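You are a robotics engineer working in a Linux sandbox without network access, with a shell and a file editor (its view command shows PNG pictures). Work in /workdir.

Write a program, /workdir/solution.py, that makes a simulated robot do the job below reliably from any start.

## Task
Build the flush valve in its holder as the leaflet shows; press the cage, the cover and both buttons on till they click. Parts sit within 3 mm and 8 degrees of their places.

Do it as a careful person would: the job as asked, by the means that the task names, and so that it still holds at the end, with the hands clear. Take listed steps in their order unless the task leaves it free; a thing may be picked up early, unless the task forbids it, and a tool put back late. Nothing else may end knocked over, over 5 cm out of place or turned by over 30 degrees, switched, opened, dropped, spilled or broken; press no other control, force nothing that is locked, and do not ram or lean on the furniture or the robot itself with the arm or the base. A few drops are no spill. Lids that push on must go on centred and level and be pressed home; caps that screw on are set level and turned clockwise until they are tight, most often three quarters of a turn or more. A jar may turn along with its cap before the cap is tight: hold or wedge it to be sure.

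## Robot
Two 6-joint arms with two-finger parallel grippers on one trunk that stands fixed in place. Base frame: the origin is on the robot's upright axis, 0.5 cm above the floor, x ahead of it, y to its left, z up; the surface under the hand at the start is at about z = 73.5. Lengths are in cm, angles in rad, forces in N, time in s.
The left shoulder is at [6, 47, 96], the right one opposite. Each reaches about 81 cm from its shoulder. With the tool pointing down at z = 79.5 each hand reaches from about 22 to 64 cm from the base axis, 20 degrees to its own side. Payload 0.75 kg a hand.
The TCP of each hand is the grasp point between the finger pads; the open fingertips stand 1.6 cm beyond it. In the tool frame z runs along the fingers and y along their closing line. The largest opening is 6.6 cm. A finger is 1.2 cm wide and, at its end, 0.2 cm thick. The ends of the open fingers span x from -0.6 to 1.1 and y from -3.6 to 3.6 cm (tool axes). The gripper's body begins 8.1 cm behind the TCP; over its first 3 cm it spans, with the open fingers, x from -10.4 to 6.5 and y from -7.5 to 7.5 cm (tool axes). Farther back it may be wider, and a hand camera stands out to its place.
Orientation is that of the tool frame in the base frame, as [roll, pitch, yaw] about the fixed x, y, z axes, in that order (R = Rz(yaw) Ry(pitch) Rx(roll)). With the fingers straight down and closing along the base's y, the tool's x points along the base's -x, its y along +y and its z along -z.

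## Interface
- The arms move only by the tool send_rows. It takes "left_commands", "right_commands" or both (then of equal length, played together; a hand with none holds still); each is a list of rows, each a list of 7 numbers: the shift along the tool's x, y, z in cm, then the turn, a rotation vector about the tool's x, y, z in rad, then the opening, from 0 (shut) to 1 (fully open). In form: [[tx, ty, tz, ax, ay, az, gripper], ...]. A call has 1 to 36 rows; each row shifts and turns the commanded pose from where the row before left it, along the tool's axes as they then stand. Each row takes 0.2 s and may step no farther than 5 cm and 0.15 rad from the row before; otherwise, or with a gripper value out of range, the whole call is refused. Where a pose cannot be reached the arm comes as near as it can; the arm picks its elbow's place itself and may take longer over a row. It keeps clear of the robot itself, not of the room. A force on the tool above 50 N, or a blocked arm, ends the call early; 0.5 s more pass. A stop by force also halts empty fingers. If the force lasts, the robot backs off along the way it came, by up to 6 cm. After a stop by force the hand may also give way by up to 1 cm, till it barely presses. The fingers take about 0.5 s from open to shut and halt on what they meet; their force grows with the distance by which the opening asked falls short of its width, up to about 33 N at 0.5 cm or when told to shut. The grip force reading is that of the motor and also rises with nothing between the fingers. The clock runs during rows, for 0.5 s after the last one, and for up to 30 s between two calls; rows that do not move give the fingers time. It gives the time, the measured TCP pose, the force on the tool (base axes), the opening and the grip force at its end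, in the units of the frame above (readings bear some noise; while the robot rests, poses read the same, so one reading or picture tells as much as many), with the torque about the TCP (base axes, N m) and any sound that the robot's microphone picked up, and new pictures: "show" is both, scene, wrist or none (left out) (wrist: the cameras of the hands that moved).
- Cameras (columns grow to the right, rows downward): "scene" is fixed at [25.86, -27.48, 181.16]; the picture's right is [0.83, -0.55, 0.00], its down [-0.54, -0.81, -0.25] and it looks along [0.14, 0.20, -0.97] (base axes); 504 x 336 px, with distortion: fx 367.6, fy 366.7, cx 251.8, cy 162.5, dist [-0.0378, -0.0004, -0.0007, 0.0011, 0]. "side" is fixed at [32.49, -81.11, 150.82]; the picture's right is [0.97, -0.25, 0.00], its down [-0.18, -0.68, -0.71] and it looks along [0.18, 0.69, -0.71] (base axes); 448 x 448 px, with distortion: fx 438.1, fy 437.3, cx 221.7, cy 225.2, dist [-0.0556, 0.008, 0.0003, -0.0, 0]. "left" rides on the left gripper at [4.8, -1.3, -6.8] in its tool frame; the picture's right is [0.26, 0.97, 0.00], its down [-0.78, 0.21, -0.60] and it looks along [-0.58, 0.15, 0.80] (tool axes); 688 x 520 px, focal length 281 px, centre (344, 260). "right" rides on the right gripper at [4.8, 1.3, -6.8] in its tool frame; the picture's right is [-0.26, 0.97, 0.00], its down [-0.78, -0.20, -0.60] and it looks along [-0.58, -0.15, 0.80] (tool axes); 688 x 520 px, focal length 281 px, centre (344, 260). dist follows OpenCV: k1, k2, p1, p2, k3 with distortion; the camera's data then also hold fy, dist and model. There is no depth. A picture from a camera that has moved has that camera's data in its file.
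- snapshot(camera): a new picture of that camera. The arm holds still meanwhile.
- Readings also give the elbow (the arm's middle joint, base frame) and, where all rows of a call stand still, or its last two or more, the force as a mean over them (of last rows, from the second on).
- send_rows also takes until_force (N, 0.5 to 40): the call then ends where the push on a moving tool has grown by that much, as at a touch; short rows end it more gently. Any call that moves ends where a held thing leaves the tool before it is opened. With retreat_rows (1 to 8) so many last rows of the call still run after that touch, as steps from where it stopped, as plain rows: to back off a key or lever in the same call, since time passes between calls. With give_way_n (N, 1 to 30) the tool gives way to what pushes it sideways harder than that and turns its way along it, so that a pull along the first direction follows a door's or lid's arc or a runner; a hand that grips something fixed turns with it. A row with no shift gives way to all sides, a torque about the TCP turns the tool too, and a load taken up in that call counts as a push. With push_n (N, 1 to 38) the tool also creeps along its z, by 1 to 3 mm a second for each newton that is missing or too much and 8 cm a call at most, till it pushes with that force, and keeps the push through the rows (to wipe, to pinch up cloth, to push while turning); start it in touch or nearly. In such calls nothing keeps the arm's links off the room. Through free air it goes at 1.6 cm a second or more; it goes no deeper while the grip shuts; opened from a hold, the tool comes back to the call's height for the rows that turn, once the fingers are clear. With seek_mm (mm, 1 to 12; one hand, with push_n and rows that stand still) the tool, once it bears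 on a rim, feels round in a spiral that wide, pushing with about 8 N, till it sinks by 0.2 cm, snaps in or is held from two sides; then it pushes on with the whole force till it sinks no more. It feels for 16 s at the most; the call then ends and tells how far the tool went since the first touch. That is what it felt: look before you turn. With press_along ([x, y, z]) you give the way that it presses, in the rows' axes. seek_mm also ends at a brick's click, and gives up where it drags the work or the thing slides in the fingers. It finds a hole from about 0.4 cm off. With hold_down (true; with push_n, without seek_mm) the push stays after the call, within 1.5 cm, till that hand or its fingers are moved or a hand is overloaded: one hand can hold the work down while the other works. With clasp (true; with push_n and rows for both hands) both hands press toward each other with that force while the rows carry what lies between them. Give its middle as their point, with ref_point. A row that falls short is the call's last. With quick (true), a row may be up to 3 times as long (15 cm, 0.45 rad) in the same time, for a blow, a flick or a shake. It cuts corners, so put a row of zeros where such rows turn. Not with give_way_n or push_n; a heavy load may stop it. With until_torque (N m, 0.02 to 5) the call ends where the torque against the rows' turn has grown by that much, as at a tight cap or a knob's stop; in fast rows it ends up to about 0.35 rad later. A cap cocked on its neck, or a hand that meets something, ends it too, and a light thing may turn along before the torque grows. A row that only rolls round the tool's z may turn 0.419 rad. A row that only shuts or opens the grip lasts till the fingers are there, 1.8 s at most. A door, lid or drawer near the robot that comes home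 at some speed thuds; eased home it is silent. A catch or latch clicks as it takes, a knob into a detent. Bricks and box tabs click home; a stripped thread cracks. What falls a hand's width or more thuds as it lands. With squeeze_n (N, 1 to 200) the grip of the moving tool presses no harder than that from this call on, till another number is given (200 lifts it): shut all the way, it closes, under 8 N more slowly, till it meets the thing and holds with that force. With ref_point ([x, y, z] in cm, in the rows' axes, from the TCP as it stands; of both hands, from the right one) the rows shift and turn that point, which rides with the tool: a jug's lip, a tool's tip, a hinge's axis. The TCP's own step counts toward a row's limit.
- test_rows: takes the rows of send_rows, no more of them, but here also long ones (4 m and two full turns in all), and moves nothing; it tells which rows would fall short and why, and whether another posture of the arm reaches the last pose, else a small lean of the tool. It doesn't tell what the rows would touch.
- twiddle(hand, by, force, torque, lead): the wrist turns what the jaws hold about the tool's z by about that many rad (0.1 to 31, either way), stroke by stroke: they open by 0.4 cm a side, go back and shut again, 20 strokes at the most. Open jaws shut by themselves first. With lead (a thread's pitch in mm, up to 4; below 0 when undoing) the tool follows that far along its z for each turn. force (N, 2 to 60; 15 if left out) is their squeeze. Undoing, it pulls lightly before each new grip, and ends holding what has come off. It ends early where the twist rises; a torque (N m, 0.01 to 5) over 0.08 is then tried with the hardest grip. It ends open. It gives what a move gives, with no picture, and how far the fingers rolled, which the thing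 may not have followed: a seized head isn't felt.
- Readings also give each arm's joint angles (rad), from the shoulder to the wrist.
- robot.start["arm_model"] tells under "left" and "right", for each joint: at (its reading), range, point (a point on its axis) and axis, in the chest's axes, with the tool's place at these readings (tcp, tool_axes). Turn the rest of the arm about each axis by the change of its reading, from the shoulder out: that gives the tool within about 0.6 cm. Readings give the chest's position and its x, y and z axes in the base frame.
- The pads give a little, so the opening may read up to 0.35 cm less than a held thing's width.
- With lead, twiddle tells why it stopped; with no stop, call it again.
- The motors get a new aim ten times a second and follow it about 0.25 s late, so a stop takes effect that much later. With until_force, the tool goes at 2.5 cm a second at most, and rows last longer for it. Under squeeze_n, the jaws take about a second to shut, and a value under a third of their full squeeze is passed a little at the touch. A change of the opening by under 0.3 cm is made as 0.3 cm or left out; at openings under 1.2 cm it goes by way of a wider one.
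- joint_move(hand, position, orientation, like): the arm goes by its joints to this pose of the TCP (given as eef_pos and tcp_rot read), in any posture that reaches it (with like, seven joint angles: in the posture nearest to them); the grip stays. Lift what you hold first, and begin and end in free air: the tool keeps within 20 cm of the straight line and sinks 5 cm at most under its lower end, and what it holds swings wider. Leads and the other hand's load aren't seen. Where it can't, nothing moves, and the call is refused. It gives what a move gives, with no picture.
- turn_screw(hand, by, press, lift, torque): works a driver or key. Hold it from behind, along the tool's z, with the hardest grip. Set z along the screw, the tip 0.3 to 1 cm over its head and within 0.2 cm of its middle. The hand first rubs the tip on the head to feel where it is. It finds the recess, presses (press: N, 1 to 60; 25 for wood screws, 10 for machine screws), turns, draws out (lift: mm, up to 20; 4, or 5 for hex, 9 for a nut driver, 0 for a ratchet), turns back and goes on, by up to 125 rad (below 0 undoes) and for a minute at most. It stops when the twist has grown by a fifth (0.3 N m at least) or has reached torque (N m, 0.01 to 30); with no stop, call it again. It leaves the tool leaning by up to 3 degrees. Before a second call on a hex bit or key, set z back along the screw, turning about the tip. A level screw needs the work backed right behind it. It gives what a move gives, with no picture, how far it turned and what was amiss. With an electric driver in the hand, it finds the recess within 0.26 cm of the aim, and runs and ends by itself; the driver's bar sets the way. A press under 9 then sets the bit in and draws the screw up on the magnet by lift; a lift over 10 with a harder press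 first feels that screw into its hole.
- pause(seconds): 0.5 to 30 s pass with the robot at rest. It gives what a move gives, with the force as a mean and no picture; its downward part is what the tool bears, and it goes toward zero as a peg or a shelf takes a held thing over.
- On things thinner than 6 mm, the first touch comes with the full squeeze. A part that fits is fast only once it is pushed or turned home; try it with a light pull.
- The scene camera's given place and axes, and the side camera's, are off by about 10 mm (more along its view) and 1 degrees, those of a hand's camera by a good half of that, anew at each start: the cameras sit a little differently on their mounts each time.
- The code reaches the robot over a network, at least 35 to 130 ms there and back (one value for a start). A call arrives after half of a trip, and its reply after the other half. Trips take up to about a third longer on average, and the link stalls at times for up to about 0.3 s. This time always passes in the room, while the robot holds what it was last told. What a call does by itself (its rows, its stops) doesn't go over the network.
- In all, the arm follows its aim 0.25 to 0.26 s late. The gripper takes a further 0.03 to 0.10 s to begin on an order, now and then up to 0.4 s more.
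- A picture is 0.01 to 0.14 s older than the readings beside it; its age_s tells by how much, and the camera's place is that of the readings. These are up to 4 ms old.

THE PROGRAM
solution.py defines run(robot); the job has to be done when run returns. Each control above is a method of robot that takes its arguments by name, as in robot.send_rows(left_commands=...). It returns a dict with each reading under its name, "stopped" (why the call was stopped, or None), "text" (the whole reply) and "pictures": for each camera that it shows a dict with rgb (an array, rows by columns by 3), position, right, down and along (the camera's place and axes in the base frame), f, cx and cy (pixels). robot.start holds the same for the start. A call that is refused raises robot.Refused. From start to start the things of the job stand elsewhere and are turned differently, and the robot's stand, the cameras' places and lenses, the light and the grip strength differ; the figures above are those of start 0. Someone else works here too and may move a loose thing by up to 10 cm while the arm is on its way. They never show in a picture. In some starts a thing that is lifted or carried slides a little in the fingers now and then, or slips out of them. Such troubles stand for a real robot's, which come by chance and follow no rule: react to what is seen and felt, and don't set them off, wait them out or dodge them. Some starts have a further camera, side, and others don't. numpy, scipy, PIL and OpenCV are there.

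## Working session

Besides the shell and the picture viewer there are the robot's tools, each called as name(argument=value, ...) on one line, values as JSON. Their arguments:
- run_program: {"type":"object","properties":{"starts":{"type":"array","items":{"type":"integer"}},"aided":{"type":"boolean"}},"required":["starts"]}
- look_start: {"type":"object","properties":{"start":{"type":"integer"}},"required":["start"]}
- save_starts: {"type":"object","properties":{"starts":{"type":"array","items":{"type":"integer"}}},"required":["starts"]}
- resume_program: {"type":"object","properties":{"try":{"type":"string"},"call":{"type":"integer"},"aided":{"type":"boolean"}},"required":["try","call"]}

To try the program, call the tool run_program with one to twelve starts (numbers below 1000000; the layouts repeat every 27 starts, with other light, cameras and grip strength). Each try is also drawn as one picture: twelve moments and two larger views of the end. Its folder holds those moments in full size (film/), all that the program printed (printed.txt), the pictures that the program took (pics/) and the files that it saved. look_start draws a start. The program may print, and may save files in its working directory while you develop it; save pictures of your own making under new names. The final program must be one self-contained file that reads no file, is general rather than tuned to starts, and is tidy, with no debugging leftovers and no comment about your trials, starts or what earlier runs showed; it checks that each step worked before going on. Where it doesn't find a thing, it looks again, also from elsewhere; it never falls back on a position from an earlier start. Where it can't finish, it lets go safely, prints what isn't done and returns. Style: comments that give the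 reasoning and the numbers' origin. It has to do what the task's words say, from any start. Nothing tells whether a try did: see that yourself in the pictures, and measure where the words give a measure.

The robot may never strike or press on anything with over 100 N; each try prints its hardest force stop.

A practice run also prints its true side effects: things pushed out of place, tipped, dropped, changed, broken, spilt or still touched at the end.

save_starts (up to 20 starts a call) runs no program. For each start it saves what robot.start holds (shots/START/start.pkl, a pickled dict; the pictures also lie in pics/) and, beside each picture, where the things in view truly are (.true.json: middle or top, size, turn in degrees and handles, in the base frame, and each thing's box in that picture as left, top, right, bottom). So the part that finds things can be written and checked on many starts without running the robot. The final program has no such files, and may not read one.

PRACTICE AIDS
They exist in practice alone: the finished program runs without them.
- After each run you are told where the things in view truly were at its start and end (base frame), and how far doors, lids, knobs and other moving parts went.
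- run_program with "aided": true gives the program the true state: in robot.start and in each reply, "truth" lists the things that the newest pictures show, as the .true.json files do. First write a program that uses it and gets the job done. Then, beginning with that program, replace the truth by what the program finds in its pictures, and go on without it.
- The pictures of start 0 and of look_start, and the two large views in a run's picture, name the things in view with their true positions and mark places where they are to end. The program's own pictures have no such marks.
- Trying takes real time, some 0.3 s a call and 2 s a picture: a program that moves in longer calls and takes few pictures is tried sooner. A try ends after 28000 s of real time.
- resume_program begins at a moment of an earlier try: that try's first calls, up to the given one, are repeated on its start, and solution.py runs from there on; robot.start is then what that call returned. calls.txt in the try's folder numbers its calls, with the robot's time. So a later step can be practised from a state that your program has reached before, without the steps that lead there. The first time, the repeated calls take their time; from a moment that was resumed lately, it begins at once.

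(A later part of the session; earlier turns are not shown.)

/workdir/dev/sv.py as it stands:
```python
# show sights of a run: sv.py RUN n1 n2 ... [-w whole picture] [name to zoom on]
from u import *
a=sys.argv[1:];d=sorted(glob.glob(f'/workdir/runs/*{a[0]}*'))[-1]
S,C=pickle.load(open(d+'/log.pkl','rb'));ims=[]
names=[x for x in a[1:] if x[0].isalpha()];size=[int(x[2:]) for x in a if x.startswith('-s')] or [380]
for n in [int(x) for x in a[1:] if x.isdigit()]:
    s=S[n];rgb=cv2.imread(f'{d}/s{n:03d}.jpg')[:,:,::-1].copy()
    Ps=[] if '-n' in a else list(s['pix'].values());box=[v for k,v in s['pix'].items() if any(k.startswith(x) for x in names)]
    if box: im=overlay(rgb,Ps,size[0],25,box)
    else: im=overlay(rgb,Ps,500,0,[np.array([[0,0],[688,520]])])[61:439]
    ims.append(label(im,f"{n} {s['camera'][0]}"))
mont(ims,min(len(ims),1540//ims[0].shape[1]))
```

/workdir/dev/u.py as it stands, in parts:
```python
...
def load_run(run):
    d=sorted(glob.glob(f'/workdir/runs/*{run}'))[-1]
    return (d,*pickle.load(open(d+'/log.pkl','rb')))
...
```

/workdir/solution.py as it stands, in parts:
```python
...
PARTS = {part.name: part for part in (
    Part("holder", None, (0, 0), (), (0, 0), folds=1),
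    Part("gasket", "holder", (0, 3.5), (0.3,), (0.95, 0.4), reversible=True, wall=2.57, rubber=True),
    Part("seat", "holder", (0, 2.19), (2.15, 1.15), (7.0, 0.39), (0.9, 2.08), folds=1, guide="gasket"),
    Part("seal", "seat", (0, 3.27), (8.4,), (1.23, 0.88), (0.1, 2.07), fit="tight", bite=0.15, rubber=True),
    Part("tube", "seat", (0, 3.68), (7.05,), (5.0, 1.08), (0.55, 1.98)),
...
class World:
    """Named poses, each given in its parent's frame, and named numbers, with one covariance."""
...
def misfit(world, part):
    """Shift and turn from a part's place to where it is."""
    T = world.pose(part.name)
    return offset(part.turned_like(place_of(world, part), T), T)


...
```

run_program(starts=[270,271,272,273,274,275,277,278,279,280,281,243], aided=true)

```text
start 270: the program ran to its end; ended at 810 s after 588 calls; force stops 0; side effects: none; picture: runs/033_start270/film.png
truly, at the start (base frame, cm): tank gasket middle [37.9, 27.3, 74.0], turned -77.0 degrees; valve seat middle [33.5, -11.0, 79.5], turned -29.0 degrees; valve seal middle [21.2, 15.6, 74.1], turned -152.0 degrees; lift tube middle [48.9, 18.6, 77.3], turned -138.0 degrees; green float middle [43.7, 4.5, 74.5], turned -172.0 degrees; blue float middle [61.9, 26.2, 74.9], turned -7.0 degrees; overflow pipe middle [66.4, -23.4, 79.7], turned -99.0 degrees; overflow funnel middle [39.2, -47.0, 74.9], turned 74.0 degrees; valve cage middle [49.4, -49.3, 76.1], turned -70.0 degrees; top cover middle [45.5, -27.5, 74.7], turned -150.0 degrees; big button middle [46.3, -39.6, 74.2], turned -172.0 degrees; small button middle [40.7, -20.0, 74.2], turned 1.0 degrees
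truly, at the end (base frame, cm): tank gasket middle [49.4, -7.6, 77.4], turned -14.0 degrees; valve seat middle [49.5, -9.6, 81.7], turned -85.0 degrees; valve seal middle [49.3, -7.7, 79.6], turned -35.0 degrees; lift tube middle [49.3, -7.6, 83.2], turned -107.0 degrees; green float middle [49.4, -7.7, 81.7], turned -90.0 degrees; blue float middle [49.3, -7.7, 84.1], turned 17.0 degrees; overflow pipe middle [49.8, -12.9, 84.6], turned -5.0 degrees; overflow funnel middle [49.9, -12.8, 91.0], turned 22.0 degrees; valve cage middle [49.3, -7.6, 83.1], turned 140.0 degrees; top cover middle [49.5, -9.8, 88.2], turned -85.0 degrees; big button middle [49.2, -6.7, 89.4], turned 96.0 degrees; small button middle [49.4, -9.0, 89.4], turned 97.0 degrees
The valve is built.
588 sim 810.00 real 1219.05 pictures 213

start 271: the program ran to its end; ended at 880 s after 665 calls; force stops 0; side effects: none; picture: runs/033_start271/film.png
truly, at the start (base frame, cm): tank gasket middle [31.3, 3.4, 74.2], turned 46.0 degrees; valve seat middle [43.9, 18.5, 79.5], turned -127.0 degrees; valve seal middle [35.4, 40.4, 74.3], turned -32.0 degrees; lift tube middle [54.9, 20.1, 77.3], turned -83.0 degrees; green float middle [32.7, -7.8, 74.7], turned 17.0 degrees; blue float middle [47.7, 31.8, 75.1], turned -3.0 degrees; overflow pipe middle [44.4, -26.9, 79.7], turned -77.0 degrees; overflow funnel middle [48.5, -19.3, 75.1], turned 148.0 degrees; valve cage middle [56.7, -0.9, 76.3], turned 2.0 degrees; top cover middle [62.3, -13.5, 74.9], turned -71.0 degrees; big button middle [52.6, -40.2, 74.4], turned -23.0 degrees; small button middle [56.3, -28.0, 74.4], turned -168.0 degrees
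truly, at the end (base frame, cm): tank gasket middle [47.8, -0.3, 77.5], turned 115.0 degrees; valve seat middle [47.9, -2.3, 81.6], turned -88.0 degrees; valve seal middle [47.7, -0.4, 79.7], turned 155.0 degrees; lift tube middle [47.7, -0.4, 83.1], turned 144.0 degrees; green float middle [47.7, -0.4, 81.6], turned -10.0 degrees; blue float middle [47.7, -0.5, 84.0], turned -126.0 degrees; overflow pipe middle [48.0, -5.4, 84.4], turned -103.0 degrees; overflow funnel middle [48.0, -5.4, 90.6], turned 81.0 degrees; valve cage middle [47.8, -0.4, 83.0], turned 136.0 degrees; top cover middle [47.8, -2.4, 87.9], turned -88.0 degrees; big button middle [47.8, 0.5, 89.0], turned 92.0 degrees; small button middle [47.8, -1.7, 89.0], turned -88.0 degrees
The valve is built.
665 sim 879.60 real 1315.30 pictures 229

start 272: the program ran to its end; ended at 806 s after 579 calls; force stops 0; side effects: none; picture: runs/033_start272/film.png
truly, at the start (base frame, cm): tank gasket middle [31.3, -4.9, 74.1], turned 113.0 degrees; valve seat middle [34.1, 13.8, 79.3], turned -169.0 degrees; valve seal middle [57.3, -4.7, 74.2], turned -164.0 degrees; lift tube middle [44.3, 4.8, 77.2], turned 63.0 degrees; green float middle [39.0, -10.7, 74.6], turned 158.0 degrees; blue float middle [55.4, 5.5, 75.0], turned -127.0 degrees; overflow pipe middle [48.6, -30.4, 79.5], turned -84.0 degrees; overflow funnel middle [55.1, -27.7, 75.0], turned 38.0 degrees; valve cage middle [58.0, -39.7, 76.1], turned 156.0 degrees; top cover middle [52.8, -17.7, 74.8], turned 104.0 degrees; big button middle [65.2, -48.2, 74.3], turned 107.0 degrees; small button middle [34.4, -35.0, 74.3], turned 62.0 degrees
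truly, at the end (base frame, cm): tank gasket middle [49.1, -4.3, 77.4], turned 159.0 degrees; valve seat middle [49.0, -6.2, 81.4], turned -93.0 degrees; valve seal middle [49.1, -4.3, 79.4], turned -144.0 degrees; lift tube middle [49.1, -4.4, 82.9], turned -60.0 degrees; green float middle [49.0, -4.4, 81.4], turned -130.0 degrees; blue float middle [49.1, -4.3, 83.7], turned -131.0 degrees; overflow pipe middle [48.9, -9.3, 84.2], turned -96.0 degrees; overflow funnel middle [48.8, -9.3, 90.3], turned -59.0 degrees; valve cage middle [49.1, -4.3, 82.8], turned -48.0 degrees; top cover middle [49.0, -6.3, 87.7], turned -93.0 degrees; big button middle [49.2, -3.4, 88.8], turned -91.0 degrees; small button middle [49.1, -5.6, 88.8], turned 88.0 degrees
The valve is built.
579 sim 805.70 real 1050.71 pictures 210

start 273: the program ran to its end; ended at 806 s after 576 calls; force stops 0; side effects: none; picture: runs/033_start273/film.png
truly, at the start (base frame, cm): tank gasket middle [58.5, 19.2, 74.5], turned -105.0 degrees; valve seat middle [35.0, 3.9, 79.7], turned 108.0 degrees; valve seal middle [55.6, -9.9, 74.6], turned -169.0 degrees; lift tube middle [50.6, 32.3, 77.6], turned 90.0 degrees; green float middle [56.8, 45.1, 75.0], turned -175.0 degrees; blue float middle [47.8, 46.5, 75.4], turned 110.0 degrees; overflow pipe middle [45.7, -10.8, 79.9], turned -65.0 degrees; overflow funnel middle [34.5, -22.3, 75.4], turned -174.0 degrees; valve cage middle [62.7, 3.3, 76.5], turned -167.0 degrees; top cover middle [60.7, -34.8, 75.1], turned 111.0 degrees; big button middle [40.6, -7.5, 74.7], turned -137.0 degrees; small button middle [64.3, -5.0, 74.7], turned -6.0 degrees
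truly, at the end (base frame, cm): tank gasket middle [53.7, 7.5, 77.8], turned -162.0 degrees; valve seat middle [53.5, 5.6, 81.8], turned -95.0 degrees; valve seal middle [53.7, 7.5, 79.8], turned 144.0 degrees; lift tube middle [53.7, 7.5, 83.2], turned 100.0 degrees; green float middle [53.6, 7.5, 81.8], turned 66.0 degrees; blue float middle [53.6, 7.4, 84.1], turned 10.0 degrees; overflow pipe middle [53.2, 2.5, 84.6], turned -110.0 degrees; overflow funnel middle [53.2, 2.6, 90.6], turned 130.0 degrees; valve cage middle [53.7, 7.5, 83.1], turned -140.0 degrees; top cover middle [53.5, 5.5, 88.0], turned -95.0 degrees; big button middle [53.7, 8.4, 89.1], turned -96.0 degrees; small button middle [53.6, 6.2, 89.1], turned -93.0 degrees
The valve is built.
576 sim 806.30 real 1156.45 pictures 211

start 274: the program ran to its end; ended at 835 s after 622 calls; force stops 0; side effects: none; picture: runs/033_start274/film.png
truly, at the start (base frame, cm): tank gasket middle [27.1, 19.8, 75.4], turned -39.0 degrees; valve seat middle [39.3, 16.4, 80.8], turned 123.0 degrees; valve seal middle [51.6, 43.1, 75.5], turned -26.0 degrees; lift tube middle [63.7, 21.6, 78.6], turned 36.0 degrees; green float middle [56.5, 22.4, 75.9], turned 2.0 degrees; blue float middle [33.6, 1.1, 76.3], turned 25.0 degrees; overflow pipe middle [47.9, -25.2, 81.0], turned -63.0 degrees; overflow funnel middle [54.0, -49.7, 76.3], turned 11.0 degrees; valve cage middle [55.6, -18.0, 77.5], turned -80.0 degrees; top cover middle [35.2, -9.2, 76.1], turned 25.0 degrees; big button middle [45.7, -13.3, 75.6], turned -136.0 degrees; small button middle [35.8, -19.5, 75.6], turned 151.0 degrees
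truly, at the end (base frame, cm): tank gasket middle [47.4, -0.9, 78.8], turned 1.0 degrees; valve seat middle [47.3, -2.9, 82.9], turned -89.0 degrees; valve seal middle [47.3, -1.0, 80.8], turned -177.0 degrees; lift tube middle [47.4, -1.0, 84.4], turned 21.0 degrees; green float middle [47.4, -1.0, 82.9], turned 31.0 degrees; blue float middle [47.4, -1.0, 85.3], turned 77.0 degrees; overflow pipe middle [47.4, -6.1, 85.8], turned -77.0 degrees; overflow funnel middle [47.4, -6.1, 92.0], turned -29.0 degrees; valve cage middle [47.3, -1.0, 84.3], turned 135.0 degrees; top cover middle [47.3, -3.0, 89.3], turned -89.0 degrees; big button middle [47.3, 0.0, 90.5], turned 91.0 degrees; small button middle [47.3, -2.3, 90.5], turned -88.0 degrees
The valve is built.
622 sim 835.20 real 1200.09 pictures 217

start 275: the program ran to its end; ended at 853 s after 593 calls; force stops 0; side effects: none; picture: runs/033_start275/film.png
truly, at the start (base frame, cm): tank gasket middle [56.8, 21.6, 74.7], turned 14.0 degrees; valve seat middle [32.3, 39.0, 80.1], turned 69.0 degrees; valve seal middle [55.7, 52.3, 74.8], turned 98.0 degrees; lift tube middle [50.4, 30.4, 77.9], turned 2.0 degrees; green float middle [57.5, 6.6, 75.2], turned -32.0 degrees; blue float middle [39.9, 24.8, 75.6], turned -47.0 degrees; overflow pipe middle [66.3, -11.6, 80.2], turned -102.0 degrees; overflow funnel middle [49.7, -32.9, 75.6], turned -31.0 degrees; valve cage middle [48.9, -14.2, 76.8], turned 20.0 degrees; top cover middle [25.1, -0.9, 75.4], turned -21.0 degrees; big button middle [45.8, -3.5, 74.9], turned -134.0 degrees; small button middle [63.7, -3.6, 74.9], turned 124.0 degrees
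truly, at the end (base frame, cm): tank gasket middle [47.2, 9.4, 78.1], turned -88.0 degrees; valve seat middle [47.5, 7.4, 82.2], turned -83.0 degrees; valve seal middle [47.2, 9.4, 80.2], turned 59.0 degrees; lift tube middle [47.2, 9.3, 83.7], turned -69.0 degrees; green float middle [47.2, 9.4, 82.3], turned -69.0 degrees; blue float middle [47.1, 9.4, 84.6], turned 171.0 degrees; overflow pipe middle [47.9, 4.3, 85.1], turned 5.0 degrees; overflow funnel middle [47.8, 4.3, 91.3], turned 95.0 degrees; valve cage middle [47.2, 9.3, 83.6], turned -128.0 degrees; top cover middle [47.5, 7.3, 88.6], turned -83.0 degrees; big button middle [47.1, 10.3, 89.8], turned 97.0 degrees; small button middle [47.4, 8.1, 89.8], turned -84.0 degrees
The valve is built.
593 sim 853.00 real 1081.73 pictures 221

start 277: the program ran to its end; ended at 867 s after 609 calls; force stops 0; side effects: none; picture: runs/033_start277/film.png
truly, at the start (base frame, cm): tank gasket middle [27.8, 3.5, 74.2], turned 164.0 degrees; valve seat middle [47.8, 27.7, 79.6], turned 72.0 degrees; valve seal middle [42.5, -13.9, 74.3], turned -110.0 degrees; lift tube middle [37.2, 41.6, 77.4], turned -145.0 degrees; green float middle [66.9, 28.4, 74.7], turned -149.0 degrees; blue float middle [37.3, 9.9, 75.1], turned -1.0 degrees; overflow pipe middle [49.4, -11.8, 79.8], turned -54.0 degrees; overflow funnel middle [54.5, -41.4, 75.1], turned 122.0 degrees; valve cage middle [57.8, -10.2, 76.3], turned 117.0 degrees; top cover middle [31.4, -28.0, 74.9], turned -37.0 degrees; big button middle [38.8, -1.1, 74.4], turned -130.0 degrees; small button middle [48.5, -17.0, 74.4], turned 5.0 degrees; valve leaflet middle [77.6, 1.2, 86.5], turned -103.0 degrees
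truly, at the end (base frame, cm): tank gasket middle [48.3, 2.4, 77.6], turned -103.0 degrees; valve seat middle [48.3, 0.3, 81.8], turned -88.0 degrees; lift tube middle [48.2, 2.4, 83.3], turned -138.0 degrees; green float middle [48.3, 2.4, 81.8], turned 163.0 degrees; blue float middle [48.2, 2.4, 84.2], turned 40.0 degrees; overflow pipe middle [48.5, -2.9, 84.7], turned -74.0 degrees; overflow funnel middle [48.4, -2.8, 91.0], turned -104.0 degrees; valve cage middle [48.3, 2.3, 83.2], turned -134.0 degrees; top cover middle [48.4, 0.2, 88.3], turned -88.0 degrees; big button middle [48.2, 3.3, 89.5], turned -89.0 degrees; small button middle [48.3, 1.0, 89.5], turned 93.0 degrees
The valve is built.
609 sim 866.50 real 1168.42 pictures 215

start 278: the program ran to its end; ended at 970 s after 716 calls; force stops 0; side effects: none; picture: runs/033_start278/film.png
truly, at the start (base frame, cm): tank gasket middle [30.6, -2.2, 75.1], turned 46.0 degrees; valve seat middle [42.3, 3.5, 80.2], turned -93.0 degrees; valve seal middle [43.5, 29.1, 75.2], turned 126.0 degrees; lift tube middle [50.1, 26.2, 78.1], turned 167.0 degrees; green float middle [56.9, 20.2, 75.6], turned 12.0 degrees; blue float middle [70.4, 34.0, 76.0], turned 29.0 degrees; overflow pipe middle [46.6, -27.9, 80.4], turned -117.0 degrees; overflow funnel middle [63.8, -5.2, 76.0], turned 139.0 degrees; valve cage middle [58.2, -16.0, 77.1], turned 125.0 degrees; top cover middle [63.5, -38.7, 75.7], turned -73.0 degrees; big button middle [43.4, -15.0, 75.3], turned 46.0 degrees; small button middle [39.2, -8.0, 75.3], turned -40.0 degrees
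truly, at the end (base frame, cm): tank gasket middle [49.8, 1.4, 78.3], turned -19.0 degrees; valve seat middle [49.9, -0.5, 82.2], turned -87.0 degrees; valve seal middle [49.8, 1.4, 80.3], turned 127.0 degrees; lift tube middle [49.9, 1.4, 83.6], turned 64.0 degrees; green float middle [49.9, 1.4, 82.2], turned -69.0 degrees; blue float middle [49.9, 1.4, 84.5], turned -37.0 degrees; overflow pipe middle [50.1, -3.5, 84.9], turned -12.0 degrees; overflow funnel middle [50.1, -3.4, 90.8], turned 159.0 degrees; valve cage middle [49.8, 1.4, 83.5], turned -132.0 degrees; top cover middle [50.0, -0.6, 88.2], turned -86.0 degrees; big button middle [49.7, 2.3, 89.3], turned 95.0 degrees; small button middle [49.9, 0.2, 89.3], turned -88.0 degrees
The valve is built.
716 sim 969.80 real 1294.52 pictures 258

start 279: the simulator could not run this start; take another

start 280: the program ran to its end; ended at 892 s after 631 calls; force stops 0; side effects: none; picture: runs/033_start280/film.png
truly, at the start (base frame, cm): tank gasket middle [53.1, 17.9, 74.8], turned -178.0 degrees; valve seat middle [34.2, 15.4, 80.3], turned -152.0 degrees; valve seal middle [63.0, 36.0, 74.9], turned -24.0 degrees; lift tube middle [49.6, 28.6, 78.1], turned 56.0 degrees; green float middle [36.1, 5.4, 75.3], turned 43.0 degrees; blue float middle [40.4, 26.9, 75.7], turned 168.0 degrees; overflow pipe middle [45.0, -24.7, 80.5], turned -119.0 degrees; overflow funnel middle [58.9, 0.7, 75.7], turned -168.0 degrees; valve cage middle [62.6, -12.7, 76.9], turned 158.0 degrees; top cover middle [53.3, -27.4, 75.4], turned -90.0 degrees; big button middle [47.8, -12.9, 75.0], turned -34.0 degrees; small button middle [53.9, -13.7, 75.0], turned -74.0 degrees
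truly, at the end (base frame, cm): tank gasket middle [47.9, 1.7, 78.3], turned 114.0 degrees; valve seat middle [48.0, -0.4, 82.5], turned -87.0 degrees; valve seal middle [47.8, 1.6, 80.5], turned -26.0 degrees; lift tube middle [47.9, 1.6, 84.1], turned -20.0 degrees; green float middle [47.8, 1.5, 82.6], turned 110.0 degrees; blue float middle [47.8, 1.5, 85.0], turned 90.0 degrees; overflow pipe middle [48.1, -3.7, 85.6], turned -104.0 degrees; overflow funnel middle [48.1, -3.7, 92.0], turned -176.0 degrees; valve cage middle [47.9, 1.6, 84.0], turned -132.0 degrees; top cover middle [48.0, -0.5, 89.2], turned -88.0 degrees; big button middle [47.8, 2.6, 90.3], turned 92.0 degrees; small button middle [47.9, 0.3, 90.3], turned 91.0 degrees
seat: the left arm fell short (stopped in row 10 (left hand): the held thing left the tool; the commanded pose is now the measured one)
green float: it isn't between the fingers
The valve is built.
631 sim 892.40 real 1186.35 pictures 222

start 281: the program ran to its end; ended at 937 s after 689 calls; force stops 0; side effects: none; picture: runs/033_start281/film.png
truly, at the start (base frame, cm): tank gasket middle [35.0, 3.4, 73.6], turned 116.0 degrees; valve seat middle [57.1, 27.5, 78.9], turned 19.0 degrees; valve seal middle [66.8, 10.7, 73.7], turned 119.0 degrees; lift tube middle [45.7, 29.1, 76.7], turned 147.0 degrees; green float middle [59.7, 41.5, 74.1], turned 62.0 degrees; blue float middle [43.8, 39.3, 74.5], turned 100.0 degrees; overflow pipe middle [57.7, -12.4, 79.1], turned -102.0 degrees; overflow funnel middle [53.6, -6.2, 74.5], turned 2.0 degrees; valve cage middle [44.4, -10.2, 75.7], turned 74.0 degrees; top cover middle [48.4, -20.4, 74.3], turned -6.0 degrees; big button middle [58.9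, -17.5, 73.8], turned 74.0 degrees; small button middle [67.9, -34.8, 73.8], turned 62.0 degrees
truly, at the end (base frame, cm): tank gasket middle [49.0, 10.2, 76.9], turned 74.0 degrees; valve seat middle [49.1, 8.3, 81.0], turned -86.0 degrees; valve seal middle [49.0, 10.2, 79.0], turned 85.0 degrees; lift tube middle [49.0, 10.2, 82.5], turned -176.0 degrees; green float middle [49.0, 10.3, 81.0], turned 21.0 degrees; blue float middle [49.0, 10.3, 83.3], turned 22.0 degrees; overflow pipe middle [49.4, 5.2, 83.8], turned -8.0 degrees; overflow funnel middle [49.4, 5.3, 89.9], turned 60.0 degrees; valve cage middle [49.0, 10.2, 82.4], turned -132.0 degrees; top cover middle [49.1, 8.2, 87.3], turned -85.0 degrees; big button middle [48.9, 11.1, 88.4], turned 95.0 degrees; small button middle [49.1, 8.9, 88.4], turned -87.0 degrees
The valve is built.
689 sim 937.40 real 1230.15 pictures 233

start 243: the program ran to its end; ended at 1175 s after 798 calls; force stops 0; side effects: none; picture: runs/033_start243/film.png
truly, at the start (base frame, cm): tank gasket middle [37.9, 27.3, 74.0], turned -77.0 degrees; valve seat middle [33.5, -11.0, 79.5], turned -29.0 degrees; valve seal middle [21.2, 15.6, 74.1], turned -152.0 degrees; lift tube middle [48.9, 18.6, 77.3], turned -138.0 degrees; green float middle [43.7, 4.5, 74.5], turned -172.0 degrees; blue float middle [61.9, 26.2, 74.9], turned -7.0 degrees; overflow pipe middle [66.4, -23.4, 79.7], turned -99.0 degrees; overflow funnel middle [39.2, -47.0, 74.9], turned 74.0 degrees; valve cage middle [49.4, -49.3, 76.1], turned -70.0 degrees; top cover middle [45.5, -27.5, 74.7], turned -150.0 degrees; big button middle [46.3, -39.6, 74.2], turned -172.0 degrees; small button middle [40.7, -20.0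, 74.2], turned 1.0 degrees
truly, at the end (base frame, cm): tank gasket middle [49.3, -7.6, 77.5], turned -13.0 degrees; valve seat middle [49.5, -9.7, 81.7], turned -85.0 degrees; valve seal middle [49.3, -7.7, 79.6], turned -96.0 degrees; lift tube middle [49.3, -7.7, 83.2], turned 94.0 degrees; green float middle [49.3, -7.7, 81.7], turned -75.0 degrees; blue float middle [49.3, -7.7, 84.2], turned -11.0 degrees; overflow pipe middle [49.7, -13.0, 84.7], turned -26.0 degrees; overflow funnel middle [49.7, -13.0, 91.0], turned -114.0 degrees; valve cage middle [49.3, -7.7, 83.1], turned 139.0 degrees; top cover middle [49.5, -9.8, 88.3], turned -85.0 degrees; big button middle [49.2, -6.7, 89.4], turned 95.0 degrees; small button middle [49.4, -9.0, 89.4], turned 95.0 degrees
seal: the left arm fell short (stopped in row 18 (left hand): the held thing left the tool; the commanded pose is now the measured one)
cover: it isn't between the fingers
funnel: it doesn't show clearly in the hand
funnel: it has left the fingers
The valve is built.
798 sim 1175.00 real 1661.57 pictures 262
```

```bash
cd /workdir && for s in 280 243; do grep -B7 -A4 "between the fingers" runs/033_start$s/log.txt | cut -c1-140; done; n=$(grep "== funnel" runs/033_start243/log.txt | head -1| cut -d' ' -f1); W=130 dev/lg 033_start243 $n $((n+60)) "settle|aim|sink" | head -40
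```

```text
194 #89 r 13
194 placed [5.7 7.7] [0.5 0.3 0.2 -0.1 -0. -0. ]
194 == green float
194 plan green float right tilt 30 stops 0 costs 0.00 1.39
197 #90 r 10
199 settle 1 [0.6 -1. -0.5] [0.1 0.3 0. ] drift [-0.1 -0. -0. 0.2 0. -0. ]
201 #91 r 5 green float:0.15/0.7
202 SETBACK green float it isn't between the fingers
205 #92 l 9 gasket:0.21/3.8 green float:0.09/0.4
205 within green float 0.91 [37.7 12. 0. ] 0.00
208 #93 r 9 green float:0.06/0.1
208 found [('green float', 1.14)] missing set() 0.57
411 placed [7.8 3.5] [0.1 0.8 -0.7 2.5 -1.4 0. ]
411 == cover
411 plan cover right tilt 15 stops 0 costs 0.01 1.79
412 travel room 1.00 1.00 4.55
414 #154 r 3
415 settle 0 [0.5 0.4 -3.5] [0. 0.2 -0.1] drift [0.3 0. -0.4 -0.1 0.2 0.2]
417 #155 r 2 cover:0.16/1.0
418 SETBACK cover it isn't between the fingers
420 #156 r 7 cover:0.14/0.6
420 found [('cover', 1.06)] missing set() 2.17
420 plan cover right tilt 30 stops 0 costs 0.88 1.96
422 #157 r 6
513 #181 r 1 pipe:0.20/3.1
513 placed [7. 7.8] [0.8 0.1 0.4 -0.3 -0. 0.7]
513 == funnel
513 plan funnel right tilt 15 stops 0 costs 0.00 0.59
515 #182 r 9
518 #183 r 9
519 gap 4.09 expected 4.25 29.80
521 #184 r 9 funnel:0.90/0.4
524 #185 r 7 funnel:0.75/0.1 pipe:0.36/2.0
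525 #186 l 11 funnel:0.95/1.3
525 error [0.7 0.2 39. 0.6 1.3 -0. ] [0.3 -0.2 39.1 0.6 1.5 -0. ]
529 #187 r 7 pipe:0.29/2.0 funnel:0.78/0.4
530 #188 l 11 funnel:0.81/1.3
530 error [-1.5 1.3 20.2 0.4 0.1 -0. ] [-1.8 1.5 20.4 0.8 0.6 -0. ]
539 #189 r 7 pipe:0.29/1.6 funnel:0.73/1.0
539 in hand change [0.4 -0.6 0.3 -1.5 -0.8 0. ] 4.09
540 #190 l 11 funnel:0.86/1.1
540 error [0.5 1.3 8.4 0.4 -0.2 0. ] [1.2 1.1 9.2 -1. -0.6 -0. ]
543 #191 r 7 pipe:0.35/1.9 funnel:0.78/0.4
544 #192 l 11 funnel:0.81/1.0
544 error [1.3 0.2 21.1 0.2 0.1 -0. ] [1.1 0.1 21.3 0.3 0.1 -0. ]
552 #193 r 6 pipe:0.29/1.6 funnel:0.16/1.2
552 refit in hand 0.34 3.48
553 #194 l 10 funnel:0.33/1.0
553 SETBACK funnel it doesn't show clearly in the hand
554 !! {'heard': 'thud'}
557 #195 l 10 funnel:0.32/1.8
558 #196 r 6 pipe:0.38/2.0 funnel:0.17/3.0
558 choose [2.1 4.3 3.9 2.5 2.4]
558 choose [3.7 3.4 2.4 2.8 3.4 3.3 2.7 3.6 3.2 4.7 4.6 3. 4.2 3.2 2.8 2.9 2.9 2.6 2.9 3.3 4.5 3.3 2.9 3.1 4. 3.1 2.7 2.7 2.8 2.9 
558 placed [4.2 1.3] [-0.2 -6.6 18.3 3.1 11.3 -0.3]
561 #197 r 9 pipe:0.27/1.5 funnel:0.35/1.5
561 found [('funnel', 0.99)] missing set() 0.71
561 plan funnel right askew 80.00 tilt -135.00 27.06 0.47
563 #198 r 7
567 #199 r 7
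570 gap 3.15 expected 3.19 30.00
572 #200 r 7 funnel:0.75/0.4
572 travel room 1.27 1.99 3.68
```

```bash
cd /workdir && W=130 dev/lg 033_start243 530 556 "#" | head -24; python3 dev/sv.py 033_start243 187 188 189 190 193 194 funnel -s500
```

```text
530 error [-1.5 1.3 20.2 0.4 0.1 -0. ] [-1.8 1.5 20.4 0.8 0.6 -0. ]
534 settle 3 [0.1 -0.3 4.1] [-0.3 0.1 0.2] drift [0.2 -0. -0.3 -0.1 0.1 0.3]
535 sink 0 [1. 0.7 9.1 0.3 -0.2 0. ] [1.4, 0.3, 2.9] 4.09
536 sink 1 [2.2 2.8 8.7 0.8 -0.6 0. ] [3.0, 2.0, 9.9] 4.09
537 sink 4 [0.7 1.3 8.3 0.4 -0.2 0. ] [-1.9, -0.7, 8.8] 4.09
539 in hand change [0.4 -0.6 0.3 -1.5 -0.8 0. ] 4.09
540 error [0.5 1.3 8.4 0.4 -0.2 0. ] [1.2 1.1 9.2 -1. -0.6 -0. ]
542 sink 0 [1.3 0.2 21.1 0.2 0.1 -0. ] [6.3, 5.5, 1.0] 4.09
544 error [1.3 0.2 21.1 0.2 0.1 -0. ] [1.1 0.1 21.3 0.3 0.1 -0. ]
548 settle 3 [0.2 1. 3. ] [-0.1 -0.3 -0. ] drift [0.3 0.2 0.1 -0.1 -0. -0. ]
549 sink 0 [3.8 -1.2 7.1 0.5 -0.1 0. ] [1.6, 0.3, 6.4] 3.59
550 sink 1 [3.2 -2.8 5.8 0.1 -0. 0. ] [-0.1, -1.5, 4.1] 3.56
552 refit in hand 0.34 3.48
553 SETBACK funnel it doesn't show clearly in the hand
554 !! {'heard': 'thud'}
```

View /tmp/a.png

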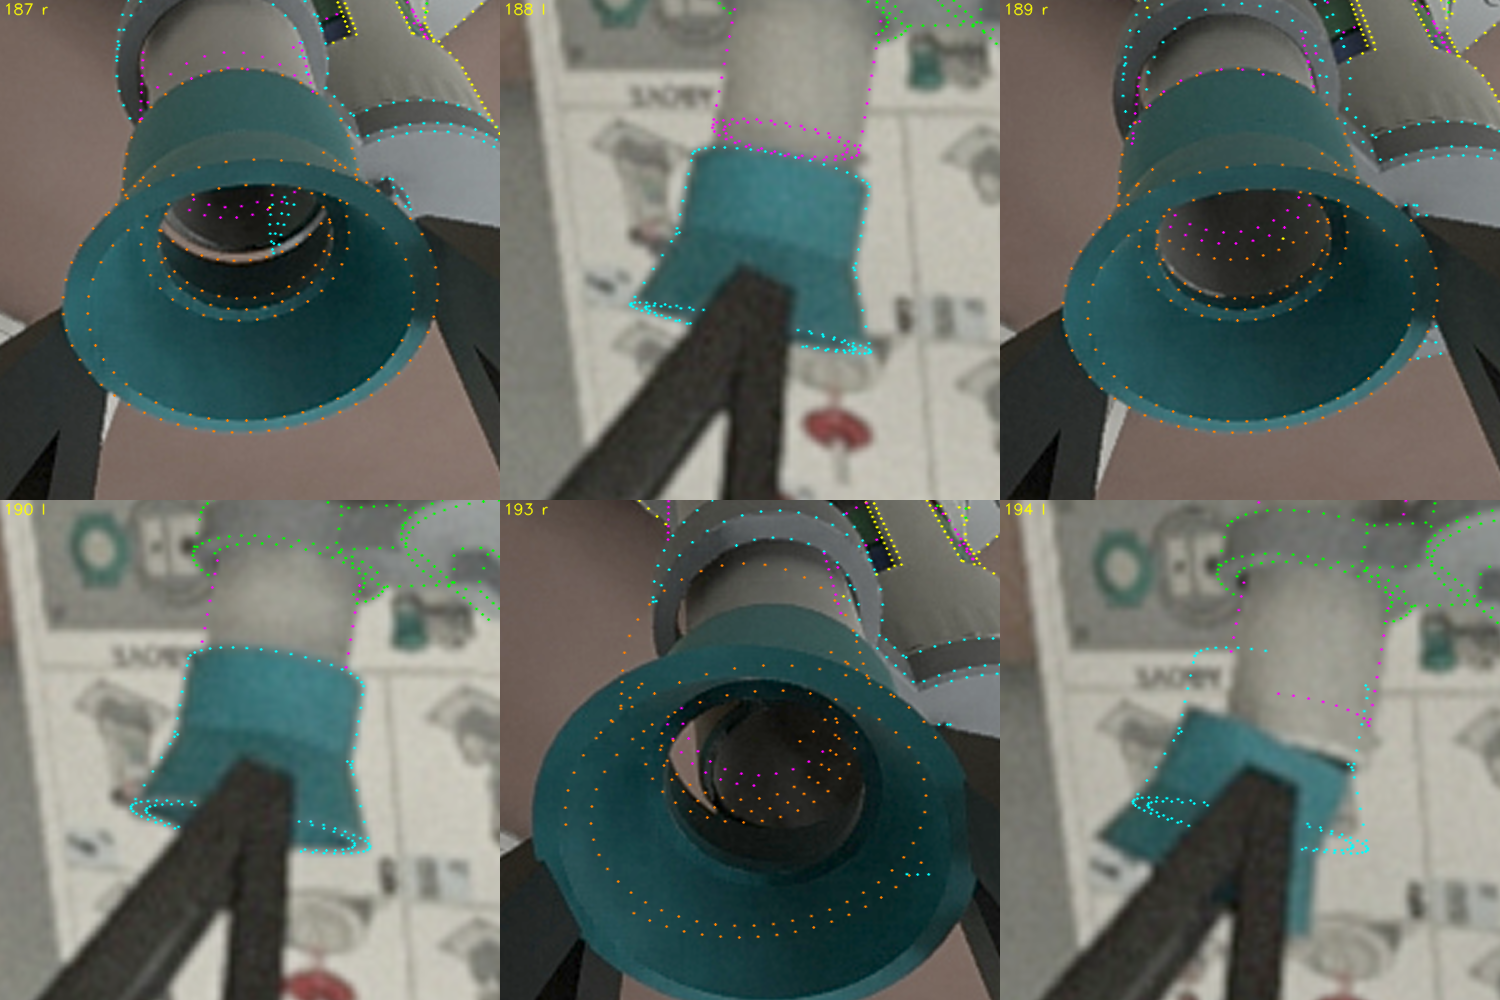

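```bash
cd /workdir && n=$(grep "== pipe" runs/033_start243/log.txt | head -1| cut -d' ' -f1); W=130 dev/lg 033_start243 $n 411 "settle|aim" | head -50; cat > /tmp/t.py <<'E'
from u import *
from solution import *
d,S,C=load_run('033_start243')
for s in S[144:186]:
    w=World(); w.__dict__.update(s['before']); t=s['truth']
    print(s['n'],s['camera'][0],'%.2f %.1f s%.3f'%(misfit(w,PARTS['pipe'])[2],t['overflow pipe']['centre'][2]-84.7,np.sqrt(w.cov[w.slot['pipe'],w.slot['pipe']][2,2])),np.round(s['sup'].get('pipe',0),1),end=' | ')
E
dev/py /tmp/t.py
```

```text
361 #138 r 2
361 placed [7. 7.4] [-0.4 -0. 0.2 -0.4 0.7 -0.2]
361 == pipe
361 plan pipe right tilt 25 stops 0 costs 0.05 0.27
363 #139 r 1
367 #140 r 1
368 gap 2.46 expected 2.62 29.70
370 #141 r 1 pipe:0.56/1.2
371 travel room 0.66 3.50 0.66
373 #142 r 5 pipe:0.42/1.8
373 refit in hand 0.69 1.89
373 in hand change [-13.1 -8.2 -4.3 -5.6 9. 0.2] 2.46
374 #143 l 10 pipe:0.71/0.7
374 error [0.2 1.3 45.5 0.2 0. -0. ] [-11.6 -4.8 40.2 -4.6 8.1 0.3]
375 sink 0 [1.2 -1. 35.4 -0.1 -0.3 -0. ] [5.0, 3.8, -0.1] 2.46
376 sink 2 [1.2 -0.6 34.6 -0.1 -0.6 -0. ] [-2.1, -2.5, 6.7] 2.46
377 sink 7 [1.3 -0.6 34.4 -0.4 -0. -0. ] [-3.8, -2.7, 8.3] 2.46
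378 sink 8 [1.1 -0.3 33.5 -0.1 -0.1 -0. ] [0.8, 0.7, 7.8] 2.46
379 sink 8 [0.9 -0.3 33.4 0. -0.1 0. ] [3.5, 2.6, 6.7] 2.46
380 #144 r 5 pipe:0.59/0.8
380 in hand change [-1.2 -0.7 -0.3 -0.5 0.8 0. ] 2.46
381 #145 l 10 pipe:0.68/0.6
381 error [0.9 -0.3 33.4 0. -0.1 0. ] [0.3 -0.2 32.6 -0.1 0.3 0. ]
386 sink 0 [3.9 -2.2 29.6 -0.6 -1. -0. ] [2.4, 1.5, 16.7] 2.46
387 sink 4 [2.4 -2.1 29.5 -0.5 -0.5 -0. ] [-4.3, -0.5, 11.9] 2.46
389 #146 r 5 pipe:0.63/1.2
389 in hand change [-1.6 0.9 -0.8 0.8 0.7 -0. ] 2.46
390 #147 l 10 pipe:0.65/0.6
390 error [1.7 -2.4 29.5 -0.4 -0.1 -0. ] [0.5 -0.6 28.9 0.5 0.6 -0. ]
391 sink 6 [0. -1. 28.7 -0.1 -0.1 -0. ] [6.0, 3.9, 9.7] 2.46
392 sink 10 [-1.2 -0.6 28.5 -0.4 -0.1 -0. ] [0.9, -0.5, 17.0] 2.46
393 sink 14 [-0.4 -0.9 27.1 -0.2 -0.1 -0. ] [-2.6, -1.9, 20.0] 2.46
394 sink 14 [-5.9 -1.5 12.5 0.1 1.4 -0. ] [4.2, 1.3, 13.7] 2.55
396 #148 r 5 pipe:0.61/1.0
396 in hand change [2.6 -0.2 0. -0.1 -1.7 0. ] 2.46
397 #149 l 10 pipe:0.82/1.9
397 error [-6.3 -1.8 11.7 0.2 1.4 -0. ] [-0.2 0.5 12.9 1.3 -2.1 0. ]
398 sink 0 [-0.1 -1.9 12.9 -0. -0.1 -0. ] [-6.1, -4.7, 9.3] 2.46
399 sink 4 [-0. -2.2 12.8 -0.1 -0.1 -0. ] [0.3, -0.1, 15.0] 2.46
400 sink 8 [0.1 -2.4 12.8 -0.2 -0.2 -0. ] [1.1, 0.3, 18.2] 2.46
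401 sink 12 [0.2 -1.9 12.5 -0.2 -0.2 -0. ] [3.1, 1.5, 21.9] 2.46
402 sink 16 [-8.9 -4.5 -4.6 -0.1 1.5 0. ] [5.0, 2.5, 15.6] 2.48
405 #150 r 4 pipe:0.39/1.5
405 refit in hand 0.60 1.78
405 in hand change [3.1 4.3 4.5 2.5 -1.3 -0. ] 2.46
406 #151 l 10 pipe:0.72/0.6
406 error [-4.1 -4.6 -6. -0.1 0.5 0. ] [0.1 1. -1.3 2.9 -1.4 0. ]
410 #152 l 10
411 #153 r 4 pipe:0.36/1.9
411 placed [7.8 3.5] [0.1 0.8 -0.7 2.5 -1.4 0. ]
144 r 3.37 1.7 s0.083 [  0.6   0.8 111. ] | 145 l 3.30 1.7 s0.041 [ 0.7  0.6 94.6] | 146 r 2.97 1.5 s0.134 [  0.6   1.2 108.9] | 147 l 2.91 1.5 s0.047 [ 0.7  0.6 94. ] | 148 r 1.21 1.3 s0.134 [ 0.6  1.  98.7] | 149 l 1.20 1.3 s0.047 [ 0.8  1.9 77.1] | 150 r -0.59 1.1 s0.137 [  0.4   1.5 125.4] | 151 l -0.15 1.1 s0.049 [ 0.7  0.6 61.5] | 152 l -0.13 1.1 s0.200 [ 0.8  0.5 83.3] | 153 r -0.07 1.1 s0.087 [  0.4   1.9 140.3] | 154 r -0.07 1.1 s0.087 0 | 155 r -0.07 1.1 s0.087 0 | 156 r -0.07 1.1 s0.087 [ 0.5  1.4 86.5] | 157 r -0.10 1.1 s0.071 0 | 158 r -0.10 1.1 s0.071 0 | 159 r -0.10 1.1 s0.071 0 | 160 r -0.10 1.1 s0.071 0 | 161 l -0.10 1.1 s0.071 [ 0.6  1.  91.9] | 162 r -0.07 1.1 s0.059 [ 0.3  0.7 40. ] | 163 l -0.06 1.1 s0.059 [ 0.6  1.7 92.5] | 164 r -0.04 1.1 s0.051 [ 0.3  0.7 75. ] | 165 l -0.04 1.1 s0.051 [ 0.6  1.  84.8] | 166 r -0.03 1.2 s0.047 [ 0.4  2.5 66. ] | 167 l -0.04 1.2 s0.047 [ 0.6  1.7 86.3] | 168 r -0.05 1.1 s0.044 [ 0.2  3.1 60. ] | 169 l -0.05 1.1 s0.044 [ 0.7  1.7 56.4] | 170 r -0.04 2.2 s0.041 [ 0.1  1.3 55. ] | 171 l -0.04 2.2 s0.041 [ 0.5  4.2 84.2] | 172 r -0.06 1.1 s0.039 [ 0.2  2.3 58. ] | 173 l -0.06 1.1 s0.039 [ 0.8  1.1 49. ] | 174 r -0.07 1.1 s0.038 [ 0.3  3.2 58. ] | 175 l -0.07 1.1 s0.038 [ 0.8  1.3 50.3] | 176 r -0.08 1.0 s0.037 [ 0.2  2.9 58. ] | 177 l -0.08 1.0 s0.037 [ 0.8  1.1 48.3] | 178 r -0.09 0.9 s0.037 [ 0.2  2.  58.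 ] | 179 l -0.09 0.9 s0.037 [ 0.7  0.8 46.3] | 180 l -0.09 0.9 s0.037 [ 0.6  2.  85.7] | 181 r -0.07 0.9 s0.035 [ 0.2  3.1 51. ] | 182 r -0.07 0.9 s0.035 [ 0.7  3.9 84.6] | 183 r -0.03 0.9 s0.033 [ 1.   1.3 28.6] | 184 r -0.02 0.9 s0.032 [ 0.9  1.9 50.2] | 185 r -0.01 0.9 s0.032 [ 0.4  2.  68.9] | 
```

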